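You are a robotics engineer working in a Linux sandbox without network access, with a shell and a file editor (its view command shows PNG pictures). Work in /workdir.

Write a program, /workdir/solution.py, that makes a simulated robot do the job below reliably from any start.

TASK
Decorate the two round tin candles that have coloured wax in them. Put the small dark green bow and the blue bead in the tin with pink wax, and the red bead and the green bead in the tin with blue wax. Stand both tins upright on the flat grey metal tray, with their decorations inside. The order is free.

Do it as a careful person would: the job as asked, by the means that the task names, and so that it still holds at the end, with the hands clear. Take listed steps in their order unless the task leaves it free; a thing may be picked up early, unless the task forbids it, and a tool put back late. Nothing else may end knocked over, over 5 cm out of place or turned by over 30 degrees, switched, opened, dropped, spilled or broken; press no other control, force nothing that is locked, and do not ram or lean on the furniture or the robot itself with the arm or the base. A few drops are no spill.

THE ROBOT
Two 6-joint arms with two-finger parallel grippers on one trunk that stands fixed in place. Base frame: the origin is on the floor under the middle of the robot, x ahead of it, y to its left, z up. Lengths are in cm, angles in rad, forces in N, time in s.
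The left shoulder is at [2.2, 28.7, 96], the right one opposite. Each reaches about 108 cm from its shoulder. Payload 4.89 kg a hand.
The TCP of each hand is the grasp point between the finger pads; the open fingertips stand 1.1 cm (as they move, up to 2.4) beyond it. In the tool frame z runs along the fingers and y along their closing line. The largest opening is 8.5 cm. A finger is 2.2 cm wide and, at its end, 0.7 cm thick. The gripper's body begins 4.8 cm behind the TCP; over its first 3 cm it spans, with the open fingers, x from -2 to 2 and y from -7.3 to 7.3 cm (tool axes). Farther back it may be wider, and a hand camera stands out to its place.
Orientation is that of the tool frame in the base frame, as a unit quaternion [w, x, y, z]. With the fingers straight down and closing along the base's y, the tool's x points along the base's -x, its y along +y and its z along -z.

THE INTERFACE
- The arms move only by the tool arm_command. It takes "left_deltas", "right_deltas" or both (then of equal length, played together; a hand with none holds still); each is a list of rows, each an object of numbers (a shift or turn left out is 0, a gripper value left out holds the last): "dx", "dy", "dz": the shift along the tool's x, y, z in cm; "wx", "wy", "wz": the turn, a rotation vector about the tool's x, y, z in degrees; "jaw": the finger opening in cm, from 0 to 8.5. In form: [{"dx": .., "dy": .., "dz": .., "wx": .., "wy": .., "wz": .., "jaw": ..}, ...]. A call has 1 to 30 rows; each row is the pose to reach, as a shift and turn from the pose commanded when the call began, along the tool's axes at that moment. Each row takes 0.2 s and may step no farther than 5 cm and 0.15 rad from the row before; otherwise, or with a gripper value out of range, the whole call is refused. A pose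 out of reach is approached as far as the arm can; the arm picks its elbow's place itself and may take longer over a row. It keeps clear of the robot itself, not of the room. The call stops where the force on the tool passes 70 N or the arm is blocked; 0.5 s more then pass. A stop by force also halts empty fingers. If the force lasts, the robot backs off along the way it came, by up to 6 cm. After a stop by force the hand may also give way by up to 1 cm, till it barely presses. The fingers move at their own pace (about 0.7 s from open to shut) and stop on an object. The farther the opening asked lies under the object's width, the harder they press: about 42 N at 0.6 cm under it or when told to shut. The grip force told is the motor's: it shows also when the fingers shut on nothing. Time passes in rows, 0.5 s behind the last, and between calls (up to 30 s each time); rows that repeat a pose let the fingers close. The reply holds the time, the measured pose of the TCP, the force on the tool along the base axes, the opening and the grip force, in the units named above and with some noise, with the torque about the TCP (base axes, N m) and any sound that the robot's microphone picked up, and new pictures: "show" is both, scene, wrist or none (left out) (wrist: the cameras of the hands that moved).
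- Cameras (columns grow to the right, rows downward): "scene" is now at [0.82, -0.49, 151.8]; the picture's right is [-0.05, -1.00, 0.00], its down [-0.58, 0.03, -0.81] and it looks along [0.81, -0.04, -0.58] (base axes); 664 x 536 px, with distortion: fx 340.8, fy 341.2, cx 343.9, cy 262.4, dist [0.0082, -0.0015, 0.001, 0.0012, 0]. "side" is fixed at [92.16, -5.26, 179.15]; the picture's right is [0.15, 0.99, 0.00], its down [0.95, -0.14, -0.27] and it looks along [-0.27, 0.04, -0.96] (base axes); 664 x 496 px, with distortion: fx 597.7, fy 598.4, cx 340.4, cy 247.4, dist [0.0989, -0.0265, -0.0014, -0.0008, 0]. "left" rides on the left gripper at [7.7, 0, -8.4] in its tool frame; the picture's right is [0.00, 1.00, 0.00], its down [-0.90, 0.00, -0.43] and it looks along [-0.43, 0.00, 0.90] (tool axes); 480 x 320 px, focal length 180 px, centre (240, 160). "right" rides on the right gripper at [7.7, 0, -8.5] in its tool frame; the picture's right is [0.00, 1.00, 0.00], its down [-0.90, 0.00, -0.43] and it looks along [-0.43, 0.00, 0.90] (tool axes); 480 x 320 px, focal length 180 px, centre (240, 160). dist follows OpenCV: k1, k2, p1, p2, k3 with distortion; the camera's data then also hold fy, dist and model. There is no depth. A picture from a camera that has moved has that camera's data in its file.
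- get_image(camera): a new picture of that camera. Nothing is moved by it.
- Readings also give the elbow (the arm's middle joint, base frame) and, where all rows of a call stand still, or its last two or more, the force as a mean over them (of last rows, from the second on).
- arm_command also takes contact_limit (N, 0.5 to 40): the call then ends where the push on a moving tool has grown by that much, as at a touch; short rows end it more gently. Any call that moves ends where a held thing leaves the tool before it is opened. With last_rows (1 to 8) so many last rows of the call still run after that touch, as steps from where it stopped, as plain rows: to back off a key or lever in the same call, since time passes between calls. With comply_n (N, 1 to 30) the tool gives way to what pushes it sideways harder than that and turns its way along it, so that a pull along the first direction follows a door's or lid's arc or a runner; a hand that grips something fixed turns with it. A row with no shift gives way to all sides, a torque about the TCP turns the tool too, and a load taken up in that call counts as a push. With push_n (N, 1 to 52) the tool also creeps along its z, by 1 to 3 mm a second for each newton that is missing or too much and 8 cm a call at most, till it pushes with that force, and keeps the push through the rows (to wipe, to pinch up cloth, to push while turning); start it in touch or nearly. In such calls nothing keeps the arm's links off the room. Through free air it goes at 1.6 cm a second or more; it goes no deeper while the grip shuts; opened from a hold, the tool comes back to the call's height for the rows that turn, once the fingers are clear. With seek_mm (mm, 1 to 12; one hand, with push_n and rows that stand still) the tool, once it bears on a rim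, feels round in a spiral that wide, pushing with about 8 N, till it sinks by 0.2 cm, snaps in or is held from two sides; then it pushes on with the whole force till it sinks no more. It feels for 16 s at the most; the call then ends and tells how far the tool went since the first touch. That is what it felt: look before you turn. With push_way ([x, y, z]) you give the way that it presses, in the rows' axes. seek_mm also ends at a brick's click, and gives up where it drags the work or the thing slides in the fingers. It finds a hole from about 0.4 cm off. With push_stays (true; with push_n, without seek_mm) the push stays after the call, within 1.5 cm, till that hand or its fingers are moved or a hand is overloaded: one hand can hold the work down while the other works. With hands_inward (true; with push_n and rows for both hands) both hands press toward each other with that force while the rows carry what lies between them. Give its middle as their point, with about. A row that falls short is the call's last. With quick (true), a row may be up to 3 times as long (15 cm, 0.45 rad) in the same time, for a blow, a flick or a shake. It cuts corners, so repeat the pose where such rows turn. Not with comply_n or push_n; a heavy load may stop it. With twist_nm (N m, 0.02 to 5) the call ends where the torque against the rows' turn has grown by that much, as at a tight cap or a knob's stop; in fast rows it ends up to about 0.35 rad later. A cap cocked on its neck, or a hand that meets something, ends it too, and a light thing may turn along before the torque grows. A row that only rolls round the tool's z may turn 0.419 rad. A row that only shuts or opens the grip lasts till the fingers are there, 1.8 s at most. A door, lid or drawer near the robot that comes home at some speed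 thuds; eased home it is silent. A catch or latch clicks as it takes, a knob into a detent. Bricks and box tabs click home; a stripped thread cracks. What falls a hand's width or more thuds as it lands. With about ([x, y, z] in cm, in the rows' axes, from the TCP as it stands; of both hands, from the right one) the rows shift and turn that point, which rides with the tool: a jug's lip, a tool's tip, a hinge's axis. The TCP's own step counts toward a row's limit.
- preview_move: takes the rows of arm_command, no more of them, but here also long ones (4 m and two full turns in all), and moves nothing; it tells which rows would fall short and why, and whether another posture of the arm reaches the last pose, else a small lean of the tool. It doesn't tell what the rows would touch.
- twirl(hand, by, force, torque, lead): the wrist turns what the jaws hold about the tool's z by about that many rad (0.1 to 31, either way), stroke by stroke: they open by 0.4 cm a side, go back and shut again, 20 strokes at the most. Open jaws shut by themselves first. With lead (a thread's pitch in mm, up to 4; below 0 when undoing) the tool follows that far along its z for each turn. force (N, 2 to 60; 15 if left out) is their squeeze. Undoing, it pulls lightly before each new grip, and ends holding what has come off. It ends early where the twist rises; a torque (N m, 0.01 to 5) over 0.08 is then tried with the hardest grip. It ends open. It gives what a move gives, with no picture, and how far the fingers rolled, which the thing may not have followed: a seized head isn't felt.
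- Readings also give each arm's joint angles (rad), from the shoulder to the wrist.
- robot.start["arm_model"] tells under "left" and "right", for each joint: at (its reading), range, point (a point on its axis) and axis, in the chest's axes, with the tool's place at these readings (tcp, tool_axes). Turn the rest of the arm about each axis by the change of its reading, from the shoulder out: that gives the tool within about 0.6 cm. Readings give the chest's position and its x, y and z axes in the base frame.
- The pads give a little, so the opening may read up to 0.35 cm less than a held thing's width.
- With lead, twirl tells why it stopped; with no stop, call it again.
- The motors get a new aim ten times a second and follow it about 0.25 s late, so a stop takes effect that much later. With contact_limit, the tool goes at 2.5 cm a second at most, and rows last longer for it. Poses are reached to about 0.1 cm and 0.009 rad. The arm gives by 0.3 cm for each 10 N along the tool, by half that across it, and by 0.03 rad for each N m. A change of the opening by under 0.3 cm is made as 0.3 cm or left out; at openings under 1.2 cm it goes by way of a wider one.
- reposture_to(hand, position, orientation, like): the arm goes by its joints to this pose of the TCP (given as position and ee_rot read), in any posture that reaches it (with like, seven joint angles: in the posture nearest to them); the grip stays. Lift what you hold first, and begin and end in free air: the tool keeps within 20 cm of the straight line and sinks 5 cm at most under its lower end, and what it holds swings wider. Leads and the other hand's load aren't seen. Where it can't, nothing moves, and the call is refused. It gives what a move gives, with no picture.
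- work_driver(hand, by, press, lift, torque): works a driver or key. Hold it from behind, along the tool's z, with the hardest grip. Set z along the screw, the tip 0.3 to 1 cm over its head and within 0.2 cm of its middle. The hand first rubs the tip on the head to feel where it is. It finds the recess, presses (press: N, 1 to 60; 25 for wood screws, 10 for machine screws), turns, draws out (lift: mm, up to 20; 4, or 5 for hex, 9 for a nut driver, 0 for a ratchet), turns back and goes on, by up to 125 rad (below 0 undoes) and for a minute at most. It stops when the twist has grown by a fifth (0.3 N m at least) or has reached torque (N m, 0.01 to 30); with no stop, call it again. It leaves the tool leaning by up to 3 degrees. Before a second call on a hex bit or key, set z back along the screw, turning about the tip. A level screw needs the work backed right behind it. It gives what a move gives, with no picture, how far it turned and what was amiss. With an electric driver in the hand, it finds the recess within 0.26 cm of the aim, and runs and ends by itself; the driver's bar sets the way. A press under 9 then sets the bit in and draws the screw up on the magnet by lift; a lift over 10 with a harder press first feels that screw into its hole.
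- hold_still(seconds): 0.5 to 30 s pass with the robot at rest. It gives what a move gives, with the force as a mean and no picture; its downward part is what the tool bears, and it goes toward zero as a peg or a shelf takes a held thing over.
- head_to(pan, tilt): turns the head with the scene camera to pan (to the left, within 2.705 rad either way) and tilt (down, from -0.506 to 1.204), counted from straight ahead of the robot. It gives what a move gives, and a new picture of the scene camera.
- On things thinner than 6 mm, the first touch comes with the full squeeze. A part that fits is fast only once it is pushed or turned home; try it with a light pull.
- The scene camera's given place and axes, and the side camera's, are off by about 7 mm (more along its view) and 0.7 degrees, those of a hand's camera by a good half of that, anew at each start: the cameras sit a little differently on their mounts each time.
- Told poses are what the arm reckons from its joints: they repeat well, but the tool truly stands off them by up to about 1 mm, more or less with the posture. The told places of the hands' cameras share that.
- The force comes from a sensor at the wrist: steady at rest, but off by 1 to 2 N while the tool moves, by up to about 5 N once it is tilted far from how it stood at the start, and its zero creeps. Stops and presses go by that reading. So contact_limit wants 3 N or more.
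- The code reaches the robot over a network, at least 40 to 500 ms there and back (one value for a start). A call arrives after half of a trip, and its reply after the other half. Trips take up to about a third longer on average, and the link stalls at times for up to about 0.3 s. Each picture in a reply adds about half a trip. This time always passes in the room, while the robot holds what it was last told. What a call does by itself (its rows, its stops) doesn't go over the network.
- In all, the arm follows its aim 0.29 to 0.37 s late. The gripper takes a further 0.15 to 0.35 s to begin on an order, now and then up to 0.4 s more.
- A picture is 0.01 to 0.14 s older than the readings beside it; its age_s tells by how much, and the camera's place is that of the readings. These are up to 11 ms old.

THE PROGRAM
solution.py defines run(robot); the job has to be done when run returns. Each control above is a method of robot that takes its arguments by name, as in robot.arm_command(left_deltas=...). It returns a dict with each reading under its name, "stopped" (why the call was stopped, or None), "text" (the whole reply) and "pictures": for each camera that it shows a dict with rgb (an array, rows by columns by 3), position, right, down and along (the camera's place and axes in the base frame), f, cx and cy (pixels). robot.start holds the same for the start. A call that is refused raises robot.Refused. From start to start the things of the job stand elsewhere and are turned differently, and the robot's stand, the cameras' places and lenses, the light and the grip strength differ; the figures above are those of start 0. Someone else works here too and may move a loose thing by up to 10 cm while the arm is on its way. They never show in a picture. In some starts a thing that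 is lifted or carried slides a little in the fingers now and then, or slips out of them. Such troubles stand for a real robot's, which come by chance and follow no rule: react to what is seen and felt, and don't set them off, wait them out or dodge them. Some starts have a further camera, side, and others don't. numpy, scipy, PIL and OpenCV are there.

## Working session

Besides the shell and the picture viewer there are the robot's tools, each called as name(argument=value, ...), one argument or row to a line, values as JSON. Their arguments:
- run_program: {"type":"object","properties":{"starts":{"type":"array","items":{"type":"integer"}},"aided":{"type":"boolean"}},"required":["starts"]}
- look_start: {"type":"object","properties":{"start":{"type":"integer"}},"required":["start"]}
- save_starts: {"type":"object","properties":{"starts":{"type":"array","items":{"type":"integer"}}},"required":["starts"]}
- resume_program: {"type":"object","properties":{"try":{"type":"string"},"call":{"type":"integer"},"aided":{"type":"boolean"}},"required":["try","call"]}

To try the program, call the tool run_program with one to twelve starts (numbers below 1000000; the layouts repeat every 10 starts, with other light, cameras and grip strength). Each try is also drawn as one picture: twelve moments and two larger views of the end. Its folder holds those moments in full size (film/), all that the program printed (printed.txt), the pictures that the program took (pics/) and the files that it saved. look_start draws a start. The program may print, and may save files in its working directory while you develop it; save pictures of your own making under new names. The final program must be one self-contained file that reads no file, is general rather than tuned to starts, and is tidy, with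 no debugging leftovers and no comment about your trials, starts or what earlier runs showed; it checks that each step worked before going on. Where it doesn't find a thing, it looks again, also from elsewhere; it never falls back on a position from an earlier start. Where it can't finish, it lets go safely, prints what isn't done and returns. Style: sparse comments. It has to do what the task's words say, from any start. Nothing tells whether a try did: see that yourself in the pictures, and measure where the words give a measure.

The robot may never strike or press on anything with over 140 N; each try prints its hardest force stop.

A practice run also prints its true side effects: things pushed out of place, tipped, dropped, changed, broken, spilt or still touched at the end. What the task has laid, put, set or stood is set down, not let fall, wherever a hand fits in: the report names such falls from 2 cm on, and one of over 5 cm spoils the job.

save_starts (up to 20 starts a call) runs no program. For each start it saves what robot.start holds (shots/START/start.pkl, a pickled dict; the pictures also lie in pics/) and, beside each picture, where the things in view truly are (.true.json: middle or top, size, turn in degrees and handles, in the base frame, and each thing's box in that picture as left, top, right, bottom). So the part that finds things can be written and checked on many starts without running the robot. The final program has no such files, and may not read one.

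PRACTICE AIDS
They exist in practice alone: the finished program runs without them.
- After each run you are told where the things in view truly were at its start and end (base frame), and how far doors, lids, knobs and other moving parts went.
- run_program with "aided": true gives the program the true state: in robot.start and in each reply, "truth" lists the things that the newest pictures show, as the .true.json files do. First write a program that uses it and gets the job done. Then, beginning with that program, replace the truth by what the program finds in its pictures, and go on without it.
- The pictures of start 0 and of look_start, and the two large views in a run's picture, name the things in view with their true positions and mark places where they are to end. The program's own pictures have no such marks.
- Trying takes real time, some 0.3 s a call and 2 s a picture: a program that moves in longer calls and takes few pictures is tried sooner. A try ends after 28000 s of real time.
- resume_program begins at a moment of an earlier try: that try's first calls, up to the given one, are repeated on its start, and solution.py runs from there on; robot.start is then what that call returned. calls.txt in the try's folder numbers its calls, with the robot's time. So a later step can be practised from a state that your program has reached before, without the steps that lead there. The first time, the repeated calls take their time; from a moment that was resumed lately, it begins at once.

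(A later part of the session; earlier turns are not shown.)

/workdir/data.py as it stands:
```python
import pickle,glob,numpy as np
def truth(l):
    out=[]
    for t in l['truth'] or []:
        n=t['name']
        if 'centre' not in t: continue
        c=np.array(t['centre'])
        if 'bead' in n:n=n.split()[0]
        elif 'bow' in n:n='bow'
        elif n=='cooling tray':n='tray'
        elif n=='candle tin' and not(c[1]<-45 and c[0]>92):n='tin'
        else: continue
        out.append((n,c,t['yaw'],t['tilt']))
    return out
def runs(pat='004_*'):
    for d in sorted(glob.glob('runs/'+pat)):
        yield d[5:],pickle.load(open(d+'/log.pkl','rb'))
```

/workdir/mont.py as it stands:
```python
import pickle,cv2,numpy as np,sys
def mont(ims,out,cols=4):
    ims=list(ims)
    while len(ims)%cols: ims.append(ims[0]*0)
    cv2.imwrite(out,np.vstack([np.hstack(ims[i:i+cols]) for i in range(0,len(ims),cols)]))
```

View /workdir/v/a.png

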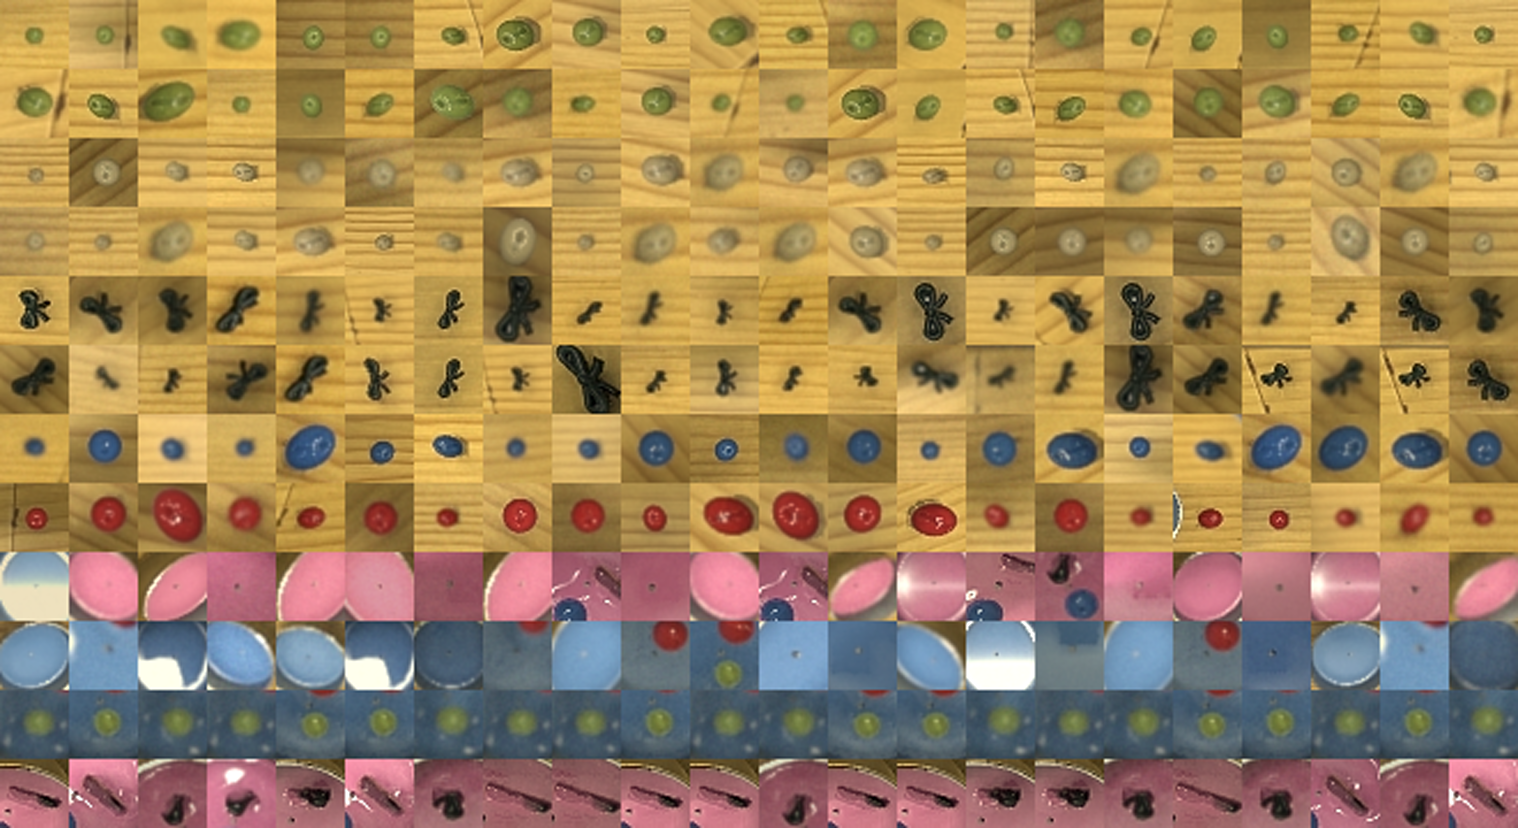

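```bash
cd /workdir; cat > p1.py <<'E'
"""Put the decorations into the two wax-filled tins and stand the tins on the tray.

Everything is found with the hand cameras. Lengths are in cm, in the base frame.
"""
import itertools
from collections import namedtuple

import cv2
import numpy as np
from scipy import ndimage
from scipy.spatial.transform import Rotation

TRAY, BOW = "tray", "bow"
DECORATIONS = {"pink tin": (BOW, "blue bead"), "blue tin": ("red bead", "green bead")}
TINS = tuple(DECORATIONS)
WIDTH = {BOW: 1.2, "blue bead": 1.33, "red bead": 1.33, "green bead": 1.15, "pink tin": 5.6, "blue tin": 5.6}
TIN_RADIUS, TIN_HEIGHT, WAX_LEVEL = 2.75, 2.6, 1.3
TRAY_HALF, TRAY_FLOOR, TRAY_HEIGHT = np.array([11.0, 6.5]), 0.4, 1.1
USUAL_TABLE_HEIGHT = 75.0
WOOD_COLOUR = np.array([200, 167, 96]) / 255

PAD_HALF, PAD_THICK, PAD_LENGTH = 1.1, 0.75, 3.75
FULL_JAW = 8.5

CELL = 0.25
GRID = np.stack(np.meshgrid(np.arange(46, 112, CELL), np.arange(-70, 70, CELL), indexing="ij"), -1)

Sighting = namedtuple("Sighting", "xy yaw score")


def unit(angle):
    return np.stack([np.cos(angle), np.sin(angle)], -1)


def distance(a, b):
    return np.linalg.norm(np.asarray(a)[..., :2] - np.asarray(b)[..., :2], axis=-1)


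def at_height(xy, z):
    xy = np.asarray(xy, float)
    return np.concatenate([xy, np.full(xy.shape[:-1] + (1,), z)], -1)


def lattice(span, count, dims=2):
    return np.stack(np.meshgrid(*[np.linspace(-span, span, count)] * dims), -1).reshape(-1, dims)


def box_distance(points, centre, yaw, half):
    """Signed distance from a turned rectangle, negative inside."""
    local = np.abs((points - centre) @ np.array([unit(yaw), unit(yaw + np.pi / 2)]).T) - half
    return np.linalg.norm(np.maximum(local, 0), axis=-1) + np.minimum(local.max(-1), 0)


def tip_length(jaw):
    """How far the fingertips stand beyond the TCP."""
    return float(np.interp(jaw, [1.5, 3, 4, 5.6, 6.5, 7.5, 8.5], [2.28, 2.2, 2.11, 1.84, 1.64, 1.32, 0.94]))


class Camera:
    """Geometry of one shot of a hand camera."""

    def __init__(self, shot, mount_error=np.zeros(3)):
        self.tcp, self.tool, self.jaw = shot["tcp"], shot["tool"], shot["jaw"]
        self.eye = shot["position"] + self.tool @ mount_error
        self.axes = np.array([shot["right"], shot["down"], shot["along"]])
        self.focal, self.centre = shot["f"], np.array([shot["cx"], shot["cy"]]) - 0.5

    def pixel(self, points):
        local = (points - self.eye) @ self.axes.T
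        return self.centre + self.focal * local[..., :2] / np.maximum(local[..., 2:], 1e-3)

    def tool_pixel(self, points):
        return self.pixel(self.tcp + np.asarray(points) @ self.tool.T)

    def ground(self, pixels, z):
        rays = at_height((pixels - self.centre) / self.focal, 1.0) @ self.axes
        return (self.eye + rays * (z - self.eye[2]) / np.minimum(rays[..., 2:], -1e-3))[..., :2]


def sample(layer, pixels):
    return ndimage.map_coordinates(layer, [pixels[..., 1], pixels[..., 0]], order=1, output=np.float32)


def find_mount_error(shots):
    """How far a hand camera sits from its told place, from the outline of the open finger pads."""
    red = np.max([shot["rgb"][..., 0] for shot in shots], 0).astype(np.float32)
    red = cv2.GaussianBlur(np.clip(red, 70, 170), (0, 0), 0.8)
    camera = Camera(shots[0])
    x, inner, tip = PAD_HALF - 0.12, FULL_JAW / 2, 1.05
    outer = inner + PAD_THICK
    outline = np.array([[x, outer, tip - 1], [x, outer, tip], [x, inner, tip], [-x, inner, tip], [-x, inner, tip - 2]])
    points, normals = [], []
    for side in (1, -1):
        corners = outline * [1, side, 1]
        for a, b in zip(corners, corners[1:]):
            du, dv = camera.tool_pixel(b) - camera.tool_pixel(a)
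            points += list(np.linspace(a, b, 10)[1:-1])
            normals += [side * np.array([-dv, du]) / np.hypot(du, dv)] * 8
    error = np.zeros(3)
    for span, count in ((1.4, 29), (0.12, 13)):
        trials = error + lattice(span, count, 3)
        pixels = camera.tool_pixel(np.array(points) - trials[:, None])
        error = trials[(sample(red, pixels + normals) - sample(red, pixels - normals)).mean(1).argmax()]
    return error


class Picture(Camera):
    """A shot, colour-balanced on the table's wood and sorted into colours."""

    def __init__(self, shot, mount_error, table):
        super().__init__(shot, mount_error)
        self.table = table
        rgb = shot["rgb"].astype(np.float32) / 255
        hue, sat, val = cv2.split(cv2.cvtColor(rgb, cv2.COLOR_RGB2HSV))
        wood = (abs(hue - 42) < 16) & (sat > 0.3) & (val > 0.3)
        if wood.sum() > 1000:
            rgb = rgb * (WOOD_COLOUR / np.median(rgb[wood], 0)).astype(np.float32)
        self.rgb = cv2.GaussianBlur(rgb, (0, 0), 0.7)
        hue, sat, val = cv2.split(cv2.cvtColor(self.rgb, cv2.COLOR_RGB2HSV))
        self.shade = val / self.surroundings(val)
        self.wood = (abs(hue - 41) < 13) & (sat > np.maximum(0.25, 0.76 * self.surroundings(sat))) & (self.shade > 0.6)
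        self.unhidden = self.unhidden_mask(shot["holds_tin"])
        red = ((hue < 15) | (hue > 350)) & (sat > 0.52)
        blue = (abs(hue - 218) < 28) & (sat > 0.22) & (val > 0.25)
        self.colours = {
            "red bead": red,
            "blue bead": blue,
            "green bead": (hue > 55) & (hue < 115) & (sat > 0.24) & (val > 0.3) & (val < 0.8) & (self.shade > 0.5),
            BOW: (self.shade < 0.58) & (val < 0.45) & ~red & ~blue,
            "pink tin": (abs(hue - 330) < 22) & (sat > 0.2) & (val > 0.35),
            "blue tin": blue & (val > 0.33),
        }
        self.glare = (val > 0.85) & (sat < 0.25)

    @staticmethod
    def surroundings(layer):
        return np.maximum(cv2.medianBlur(np.clip(layer * 200, 0, 255).astype(np.uint8), 45), 1) / np.float32(200)

    def unhidden_mask(self, holds_tin):
        tip, inner = tip_length(self.jaw), self.jaw / 2
        root = tip - PAD_LENGTH
        parts = []
        for side in (1, -1):
            parts.append(((-1.2, 1.2), (side * (inner - 0.05), side * (inner + 0.85)), (tip + 0.05, root)))
            parts.append(((-1.4, 1.4), (side * (inner + 0.7), side * (inner + 1.5)), (tip - 1.0, root)))
        if holds_tin:
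            parts.append(((-3.0, 3.0), (-inner, inner), (tip + 1.3, tip - 2.6)))
        mask = np.ones(self.shade.shape, np.uint8)
        for part in parts:
            corners = self.tool_pixel(list(itertools.product(*part)))
            cv2.fillConvexPoly(mask, cv2.convexHull(np.round(corners).astype(np.int32)), 0)
        mask[int(self.tool_pixel([PAD_HALF, 0, root])[1]):] = 0
        return mask > 0

    def read(self, layer, xy, height):
        return sample(layer, self.pixel(at_height(xy, self.table + height)))

    def sees(self, xy, height):
        drop = self.eye[2] - self.table
        return (self.read(self.unhidden, xy, height) > 0.99) & (distance(xy, self.eye) < 2.2 * drop)

    def blobs(self, name, height):
        """Patches of a thing's colour, each as points on a level plane."""
        labels, _ = ndimage.label(self.colours[name] & self.unhidden)
        for label, box in enumerate(ndimage.find_objects(labels), 1):
            rows, cols = np.nonzero(labels[box] == label)
            if 8 <= len(rows) <= 9000:
                pixels = np.stack([cols + box[1].start, rows + box[0].start], -1)
                points = self.ground(pixels, self.table + height)
                if self.sees(points.mean(0)[None], height)[0]:
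                    yield points

    def find_decoration(self, name, tray):
        """The likeliest sighting of a bead or the bow lying on the table or the tray."""
        found = []
        height = 0.3 if name == BOW else WIDTH[name] / 2
        for points in self.blobs(name, height):
            xy = points.mean(0)
            on_tray = lies_on(tray, xy, 0.5)
            level = height + TRAY_FLOOR * on_tray
            drop = self.eye[2] - self.table
            points = points + (self.eye[:2] - points) * (level - height) / (drop - height)
            xy = points.mean(0)
            spread, axes = np.linalg.eigh(np.cov(points.T))
            short, long = 4 * np.sqrt(np.maximum(spread, 1e-6))
            steepness = drop / np.hypot(drop, distance(xy, self.eye))
            if name == BOW:
                misfit = np.hypot(np.log(long / 2.25) / 0.3, np.log(short / 1.2) / 0.55)
                misfit = max(misfit, self.read(self.shade, points, level).min() / 0.5)
            else:
                misfit = np.hypot(np.log(short / WIDTH[name]), np.log(long * steepness / WIDTH[name])) / 0.5
            ring = xy + unit(np.linspace(0, 2 * np.pi, 32, endpoint=False)) * (long / 2 + 0.5)
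            seen = self.sees(ring, level)
            if misfit > 1 or seen.mean() < 0.6 or self.read(self.colours[name], ring[seen], level).mean() > 0.12:
                continue
            bare = self.read(self.wood, ring[seen], level).mean()
            if bare > 0.5 or on_tray:
                score = (1.2 - misfit) * max(bare, 0.3) * seen.mean() * steepness / drop
                found.append(Sighting(xy, np.arctan2(axes[1, 1], axes[0, 1]), score))
        return max(found, key=lambda s: s.score, default=None)

    def fit_rim(self, xy, height):
        """Centre and contrast of the tin's rim that fits best near xy."""
        spokes = unit(np.linspace(0, 2 * np.pi, 48, endpoint=False))
        gap = max(0.18, 2 * np.linalg.norm(at_height(xy, self.table + height) - self.eye) / self.focal)
        for span, count in ((2.1, 29), (0.2, 11)):
            centres = (xy + lattice(span, count))[:, None]
            inner, rim, outer = (
                np.stack([self.read(self.rgb[..., c], centres + spokes * r, height) for c in range(3)], -1)
                for r in (TIN_RADIUS - gap, TIN_RADIUS, TIN_RADIUS + gap))
            steps = [np.linalg.norm(rim - side, axis=-1) / (rim.mean(-1) + side.mean(-1) + 0.1) for side in (inner, outer)]
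            contrast = sum(step / (step + 0.15) for step in steps) / 2
            seen = self.sees(centres + spokes * (TIN_RADIUS + gap), height)
            scores = (contrast * seen).sum(1) / np.maximum(seen.sum(1), 0.6 * len(spokes))
            xy = centres[scores.argmax(), 0]
        return xy, scores.max()

    def wax_surface(self, xy, floor):
        """Points of a tin's wax that this picture shows through the rim."""
        points = xy + lattice(2.3, 47)
        through = self.ground(self.pixel(at_height(points, self.table + floor + WAX_LEVEL)), self.table + floor + TIN_HEIGHT)
        inside = (distance(points, xy) < 2.3) & (distance(through, xy) < TIN_RADIUS - 0.3)
        return points[inside & self.sees(points, floor + WAX_LEVEL)]

    def find_tin(self, name, tray):
        """The likeliest sighting of the upright tin with that wax."""
        found = []
        for points in self.blobs(name, (WAX_LEVEL + TIN_HEIGHT) / 2):
            extent = np.ptp(points, axis=0)
            if not (2.2 < extent.max() < 7.5 and extent.min() > 1.0):
                continue
            floor = TRAY_FLOOR * lies_on(tray, points.mean(0))
            xy, contrast = self.fit_rim(points.mean(0), floor + TIN_HEIGHT)
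            wax = self.wax_surface(xy, floor)
            ring = xy + unit(np.linspace(0, 2 * np.pi, 32, endpoint=False)) * (TIN_RADIUS + 0.9)
            ring = ring[self.sees(ring, floor + TIN_HEIGHT)]
            if contrast < 0.33 or len(wax) < 400 or len(ring) < 14:
                continue
            coloured = self.read(self.colours[name], wax, floor + WAX_LEVEL).mean()
            shiny = self.read(self.glare, wax, floor + WAX_LEVEL).mean()
            bare = self.read(self.wood, ring, floor + TIN_HEIGHT).mean()
            if coloured > 0.15 and coloured + shiny > 0.45 and (bare > 0.3 or floor):
                nearness = 1 / np.linalg.norm(at_height(xy, self.table) - self.eye)
                found.append(Sighting(xy, 0.0, contrast * nearness * len(ring) / 32))
        return max(found, key=lambda s: s.score, default=None)

    def find(self, name, tray):
        return self.find_tin(name, tray) if name in TINS else self.find_decoration(name, tray)

    def find_in_wax(self, name, tin_xy, floor):
        """Where a decoration stands out of a tin's wax, or None."""
        wax = self.wax_surface(tin_xy, floor)
        points = wax[self.read(self.colours[name], wax, floor + WAX_LEVEL) > 0.5]
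        return points.mean(0) if len(points) >= 20 else None


def lies_on(tray, xy, margin=0.0):
    return tray is not None and bool(box_distance(xy, tray.xy, tray.yaw, TRAY_HALF) < -margin)


class TableMap:
    """Where bare table was last seen, on GRID."""

    def __init__(self):
        self.bare = np.zeros(GRID.shape[:2], np.float32)
        self.known = np.zeros(GRID.shape[:2], bool)

    def add(self, picture):
        near = distance(GRID, picture.eye) < 1.3 * (picture.eye[2] - picture.table)
        fresh = picture.sees(GRID, TRAY_HEIGHT) & (near | ~self.known)
        self.bare[fresh] = picture.read(picture.wood, GRID[fresh], TRAY_HEIGHT)
        self.known |= fresh

    def occupied(self):
        return ndimage.binary_opening(self.bare < 0.5, np.ones((2, 2))) | ~self.known

    def find_tray(self):
        """The tray-sized rectangle that holds no wood and is best framed by it."""
        reach = int(14.5 / CELL)
        window = np.stack(np.meshgrid(*[np.arange(-reach, reach + 1) * CELL] * 2, indexing="ij"), -1)
        filled = np.maximum(self.bare, ~self.known).astype(np.float32)
        best = Sighting(None, 0.0, -np.inf)
        for yaw in np.radians(np.arange(0, 180, 2)):
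            edge = box_distance(window, 0, yaw, TRAY_HALF - 1) - 1
            frame, border, body = (edge > 0) & (edge < 0.9), (edge < 0) & (edge > -0.9), edge < -0.9
            score = sum(weight * cv2.filter2D(layer, -1, (part / part.sum()).astype(np.float32), borderType=cv2.BORDER_CONSTANT)
                        for layer, part, weight in ((self.bare, frame, 1), (filled, border, -1), (filled, body, -2)))
            cell = np.unravel_index(score.argmax(), score.shape)
            if score[cell] > best.score:
                best = Sighting(GRID[cell], yaw, score[cell])
        return best if best.score > 0.55 else None
E
cat > ev.py <<'E'
import sys,time,collections,importlib
from data import *
import cv2
S=importlib.import_module(sys.argv[1])
np.set_printoptions(precision=2,suppress=True,linewidth=170)
def shot(l):
    if 'shot' in l:return l['shot']
    return dict(l['pic'],tcp=l['pose'][0],tool=l['pose'][1],jaw=l['width'],holds_tin=l['tag'].endswith('T') and l['tag'].split()[0] in('lift','carry','over','touch'))
E=collections.defaultdict(list);miss=collections.Counter();tot=collections.Counter();bad=[];maps=[]
def crop(P,c,txt):
    u,v=P.pixel(np.array(c)).astype(int);im=cv2.copyMakeBorder((np.clip(P.rgb,0,1)*255).astype(np.uint8)[...,::-1],60,60,60,60,0)
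    u=np.clip(u,0,479);v=np.clip(v,0,319)
    im=cv2.resize(im[v:v+120,u:u+120],(200,200));cv2.putText(im,txt,(2,12),0,.4,(0,0,255),1);bad.append(im)
for pat in sys.argv[2:]:
  for name,L in runs(pat):
    me={h:S.find_mount_error([shot(l) for l in L if l['hand']==h and l['tag']=='survey'][:4]) for h in('left','right')}
    M=S.TableMap();Ps=[S.Picture(shot(l),me[l['hand']],75.) for l in L]
    for l,P in list(zip(L,Ps))[:40]:
        if l['tag']=='survey':M.add(P)
    t0=time.time();tray=M.find_tray();tt=[t for l in L for t in truth(l) if t[0]=='tray'][0]
    print(name,'tray',tray and (tray.xy-tt[1][:2],round((np.degrees(tray.yaw)-tt[2])%180-90),round(float(tray.score),2)),round(time.time()-t0,1),end=' ')
    maps.append((M.bare*200+M.known*55).astype(np.uint8)[::-1,::-1])
    if tray:
        M.bare[S.box_distance(S.GRID,tray.xy,tray.yaw,S.TRAY_HALF)<0]=1
        print('second',M.find_tray())
    for i,(l,P) in enumerate(zip(L,Ps)):
        T=truth(l);kind='survey' if l['tag']=='survey' else 'close'
        if l['tag']=='park':continue
        tr=[t for t in T if t[0]=='tray']
        if tr:tray=S.Sighting(tr[0][1][:2],np.radians(tr[0][2]+90),1)
        tins=[t[1] for t in T if t[0]=='tin']
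        for n in S.WIDTH:
            key='tin' if 'tin' in n else n.split()[0]
            ts=[t for t in T if t[0]==key]
            s=P.find(n,tray)
            if s:
                d=[np.linalg.norm(s.xy-t[1][:2]) for t in ts]
                if d and min(d)<1.3:
                    t=ts[int(np.argmin(d))]
                    if t[1][2]<76.9 and (key=='tin' or t[1][2]<75.85):
                        e=s.xy-t[1][:2];rad=t[1][:2]-P.eye[:2];rad/=np.linalg.norm(rad)
                        E[key,kind].append([np.hypot(*e),e@rad,abs((np.degrees(s.yaw)-t[2]+90)%180-90) if key=='bow' else 0])
                        if np.hypot(*e)>(.35 if kind=='close' else .9):crop(P,t[1],f'ERR{np.hypot(*e):.1f} {key} {name[9:]}:{i}')
                elif not any(t[1][2]>77 for t in ts):
                    crop(P,np.r_[s.xy,75.6],f'FP {n} {name[9:]}:{i} {s.score:.3f}');miss['FP',n]+=1
        for k,c,_,_ in T:
            if k in('tray','cream') or c[2]>(76.9 if k=='tin' else 75.85):continue
            if not P.sees(c[:2]+S.lattice(3 if k=='tin' else 1.2,3),c[2]-75).all() or S.distance(c,P.eye)>1.3*(P.eye[2]-75):continue
            tot[k,kind]+=1
            ss=[P.find(n,tray) for n in S.WIDTH if k in n]
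            if not any(s and S.distance(s.xy,c)<1.3 for s in ss):miss[k,kind]+=1;crop(P,c,f'MISS {k} {name[9:]}:{i}')
for k in sorted(E):print(k,len(E[k]),'err',np.percentile(np.array(E[k])[:,0],[50,95,100]),'rad',np.mean(E[k],0)[1].round(2),'yaw',np.percentile(np.array(E[k])[:,2],[50,95,100]),'miss',miss[k],'/',tot[k])
print({k:v for k,v in miss.items() if k[0]=='FP'},len(bad))
from mont import mont
if bad:mont(bad[:48],'v/a.png',8)
mont(maps[:12],'v/b.png',3)
E
time python3 ev.py p1 '004*' | sed 's/array//g'
```

```text
004_start12 tray (([-0.1,  0. ]), -1, 0.77) 2.6 second None
004_start16 tray (([-0.2 , -0.35]), 0, 0.6) 2.5 second None
004_start17 tray (([-0.25,  0.  ]), 0, 0.93) 2.5 second None
004_start19 tray (([ 0.05, -0.1 ]), -1, 0.78) 2.6 second None
004_start2 tray (([0.15, 0.25]), -1, 0.78) 2.5 second None
004_start3 tray (([-0.05, -0.15]), -1, 0.84) 2.5 second None
004_start4 tray (([ 0.2 , -0.35]), 0, 0.86) 2.6 second None
004_start5 tray (([-0.15, -0.2 ]), 0, 0.89) 2.5 second None
004_start6 tray (([ 0.05, -0.1 ]), 0, 0.72) 2.6 second None
004_start7 tray (([ 0.  , -0.25]), 0, 0.91) 2.5 second None
004_start8 tray (([0. , 0.1]), 0, 0.86) 2.3 second None
004_start9 tray (([-0.45, -0.1 ]), 1, 0.82) 2.4 second None
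('blue', 'close') 42 err [0.09 0.24 0.46] rad -0.06 yaw [0. 0. 0.] miss 0 / 38
('blue', 'survey') 48 err [0.16 0.52 0.59] rad -0.06 yaw [0. 0. 0.] miss 6 / 44
('bow', 'close') 44 err [0.18 0.45 0.48] rad -0.17 yaw [1.39 6.06 8.57] miss 0 / 34
('bow', 'survey') 49 err [0.2  0.57 0.67] rad -0.03 yaw [2.03 8.32 9.13] miss 18 / 57
('green', 'close') 48 err [0.12 0.29 0.42] rad -0.08 yaw [0. 0. 0.] miss 0 / 39
('green', 'survey') 59 err [0.16 0.42 0.77] rad 0.01 yaw [0. 0. 0.] miss 4 / 53
('red', 'close') 41 err [0.09 0.2  0.5 ] rad -0.04 yaw [0. 0. 0.] miss 0 / 33
('red', 'survey') 47 err [0.16 0.4  0.69] rad 0.01 yaw [0. 0. 0.] miss 3 / 38
('tin', 'close') 59 err [0.2  0.5  0.81] rad -0.21 yaw [0. 0. 0.] miss 0 / 33
('tin', 'survey') 105 err [0.31 0.79 1.11] rad -0.29 yaw [0. 0. 0.] miss 0 / 66
{('FP', 'bow'): 15, ('FP', 'blue tin'): 1} 75
real	1m38.998s
user	1m34.931s
sys	0m2.272s
```

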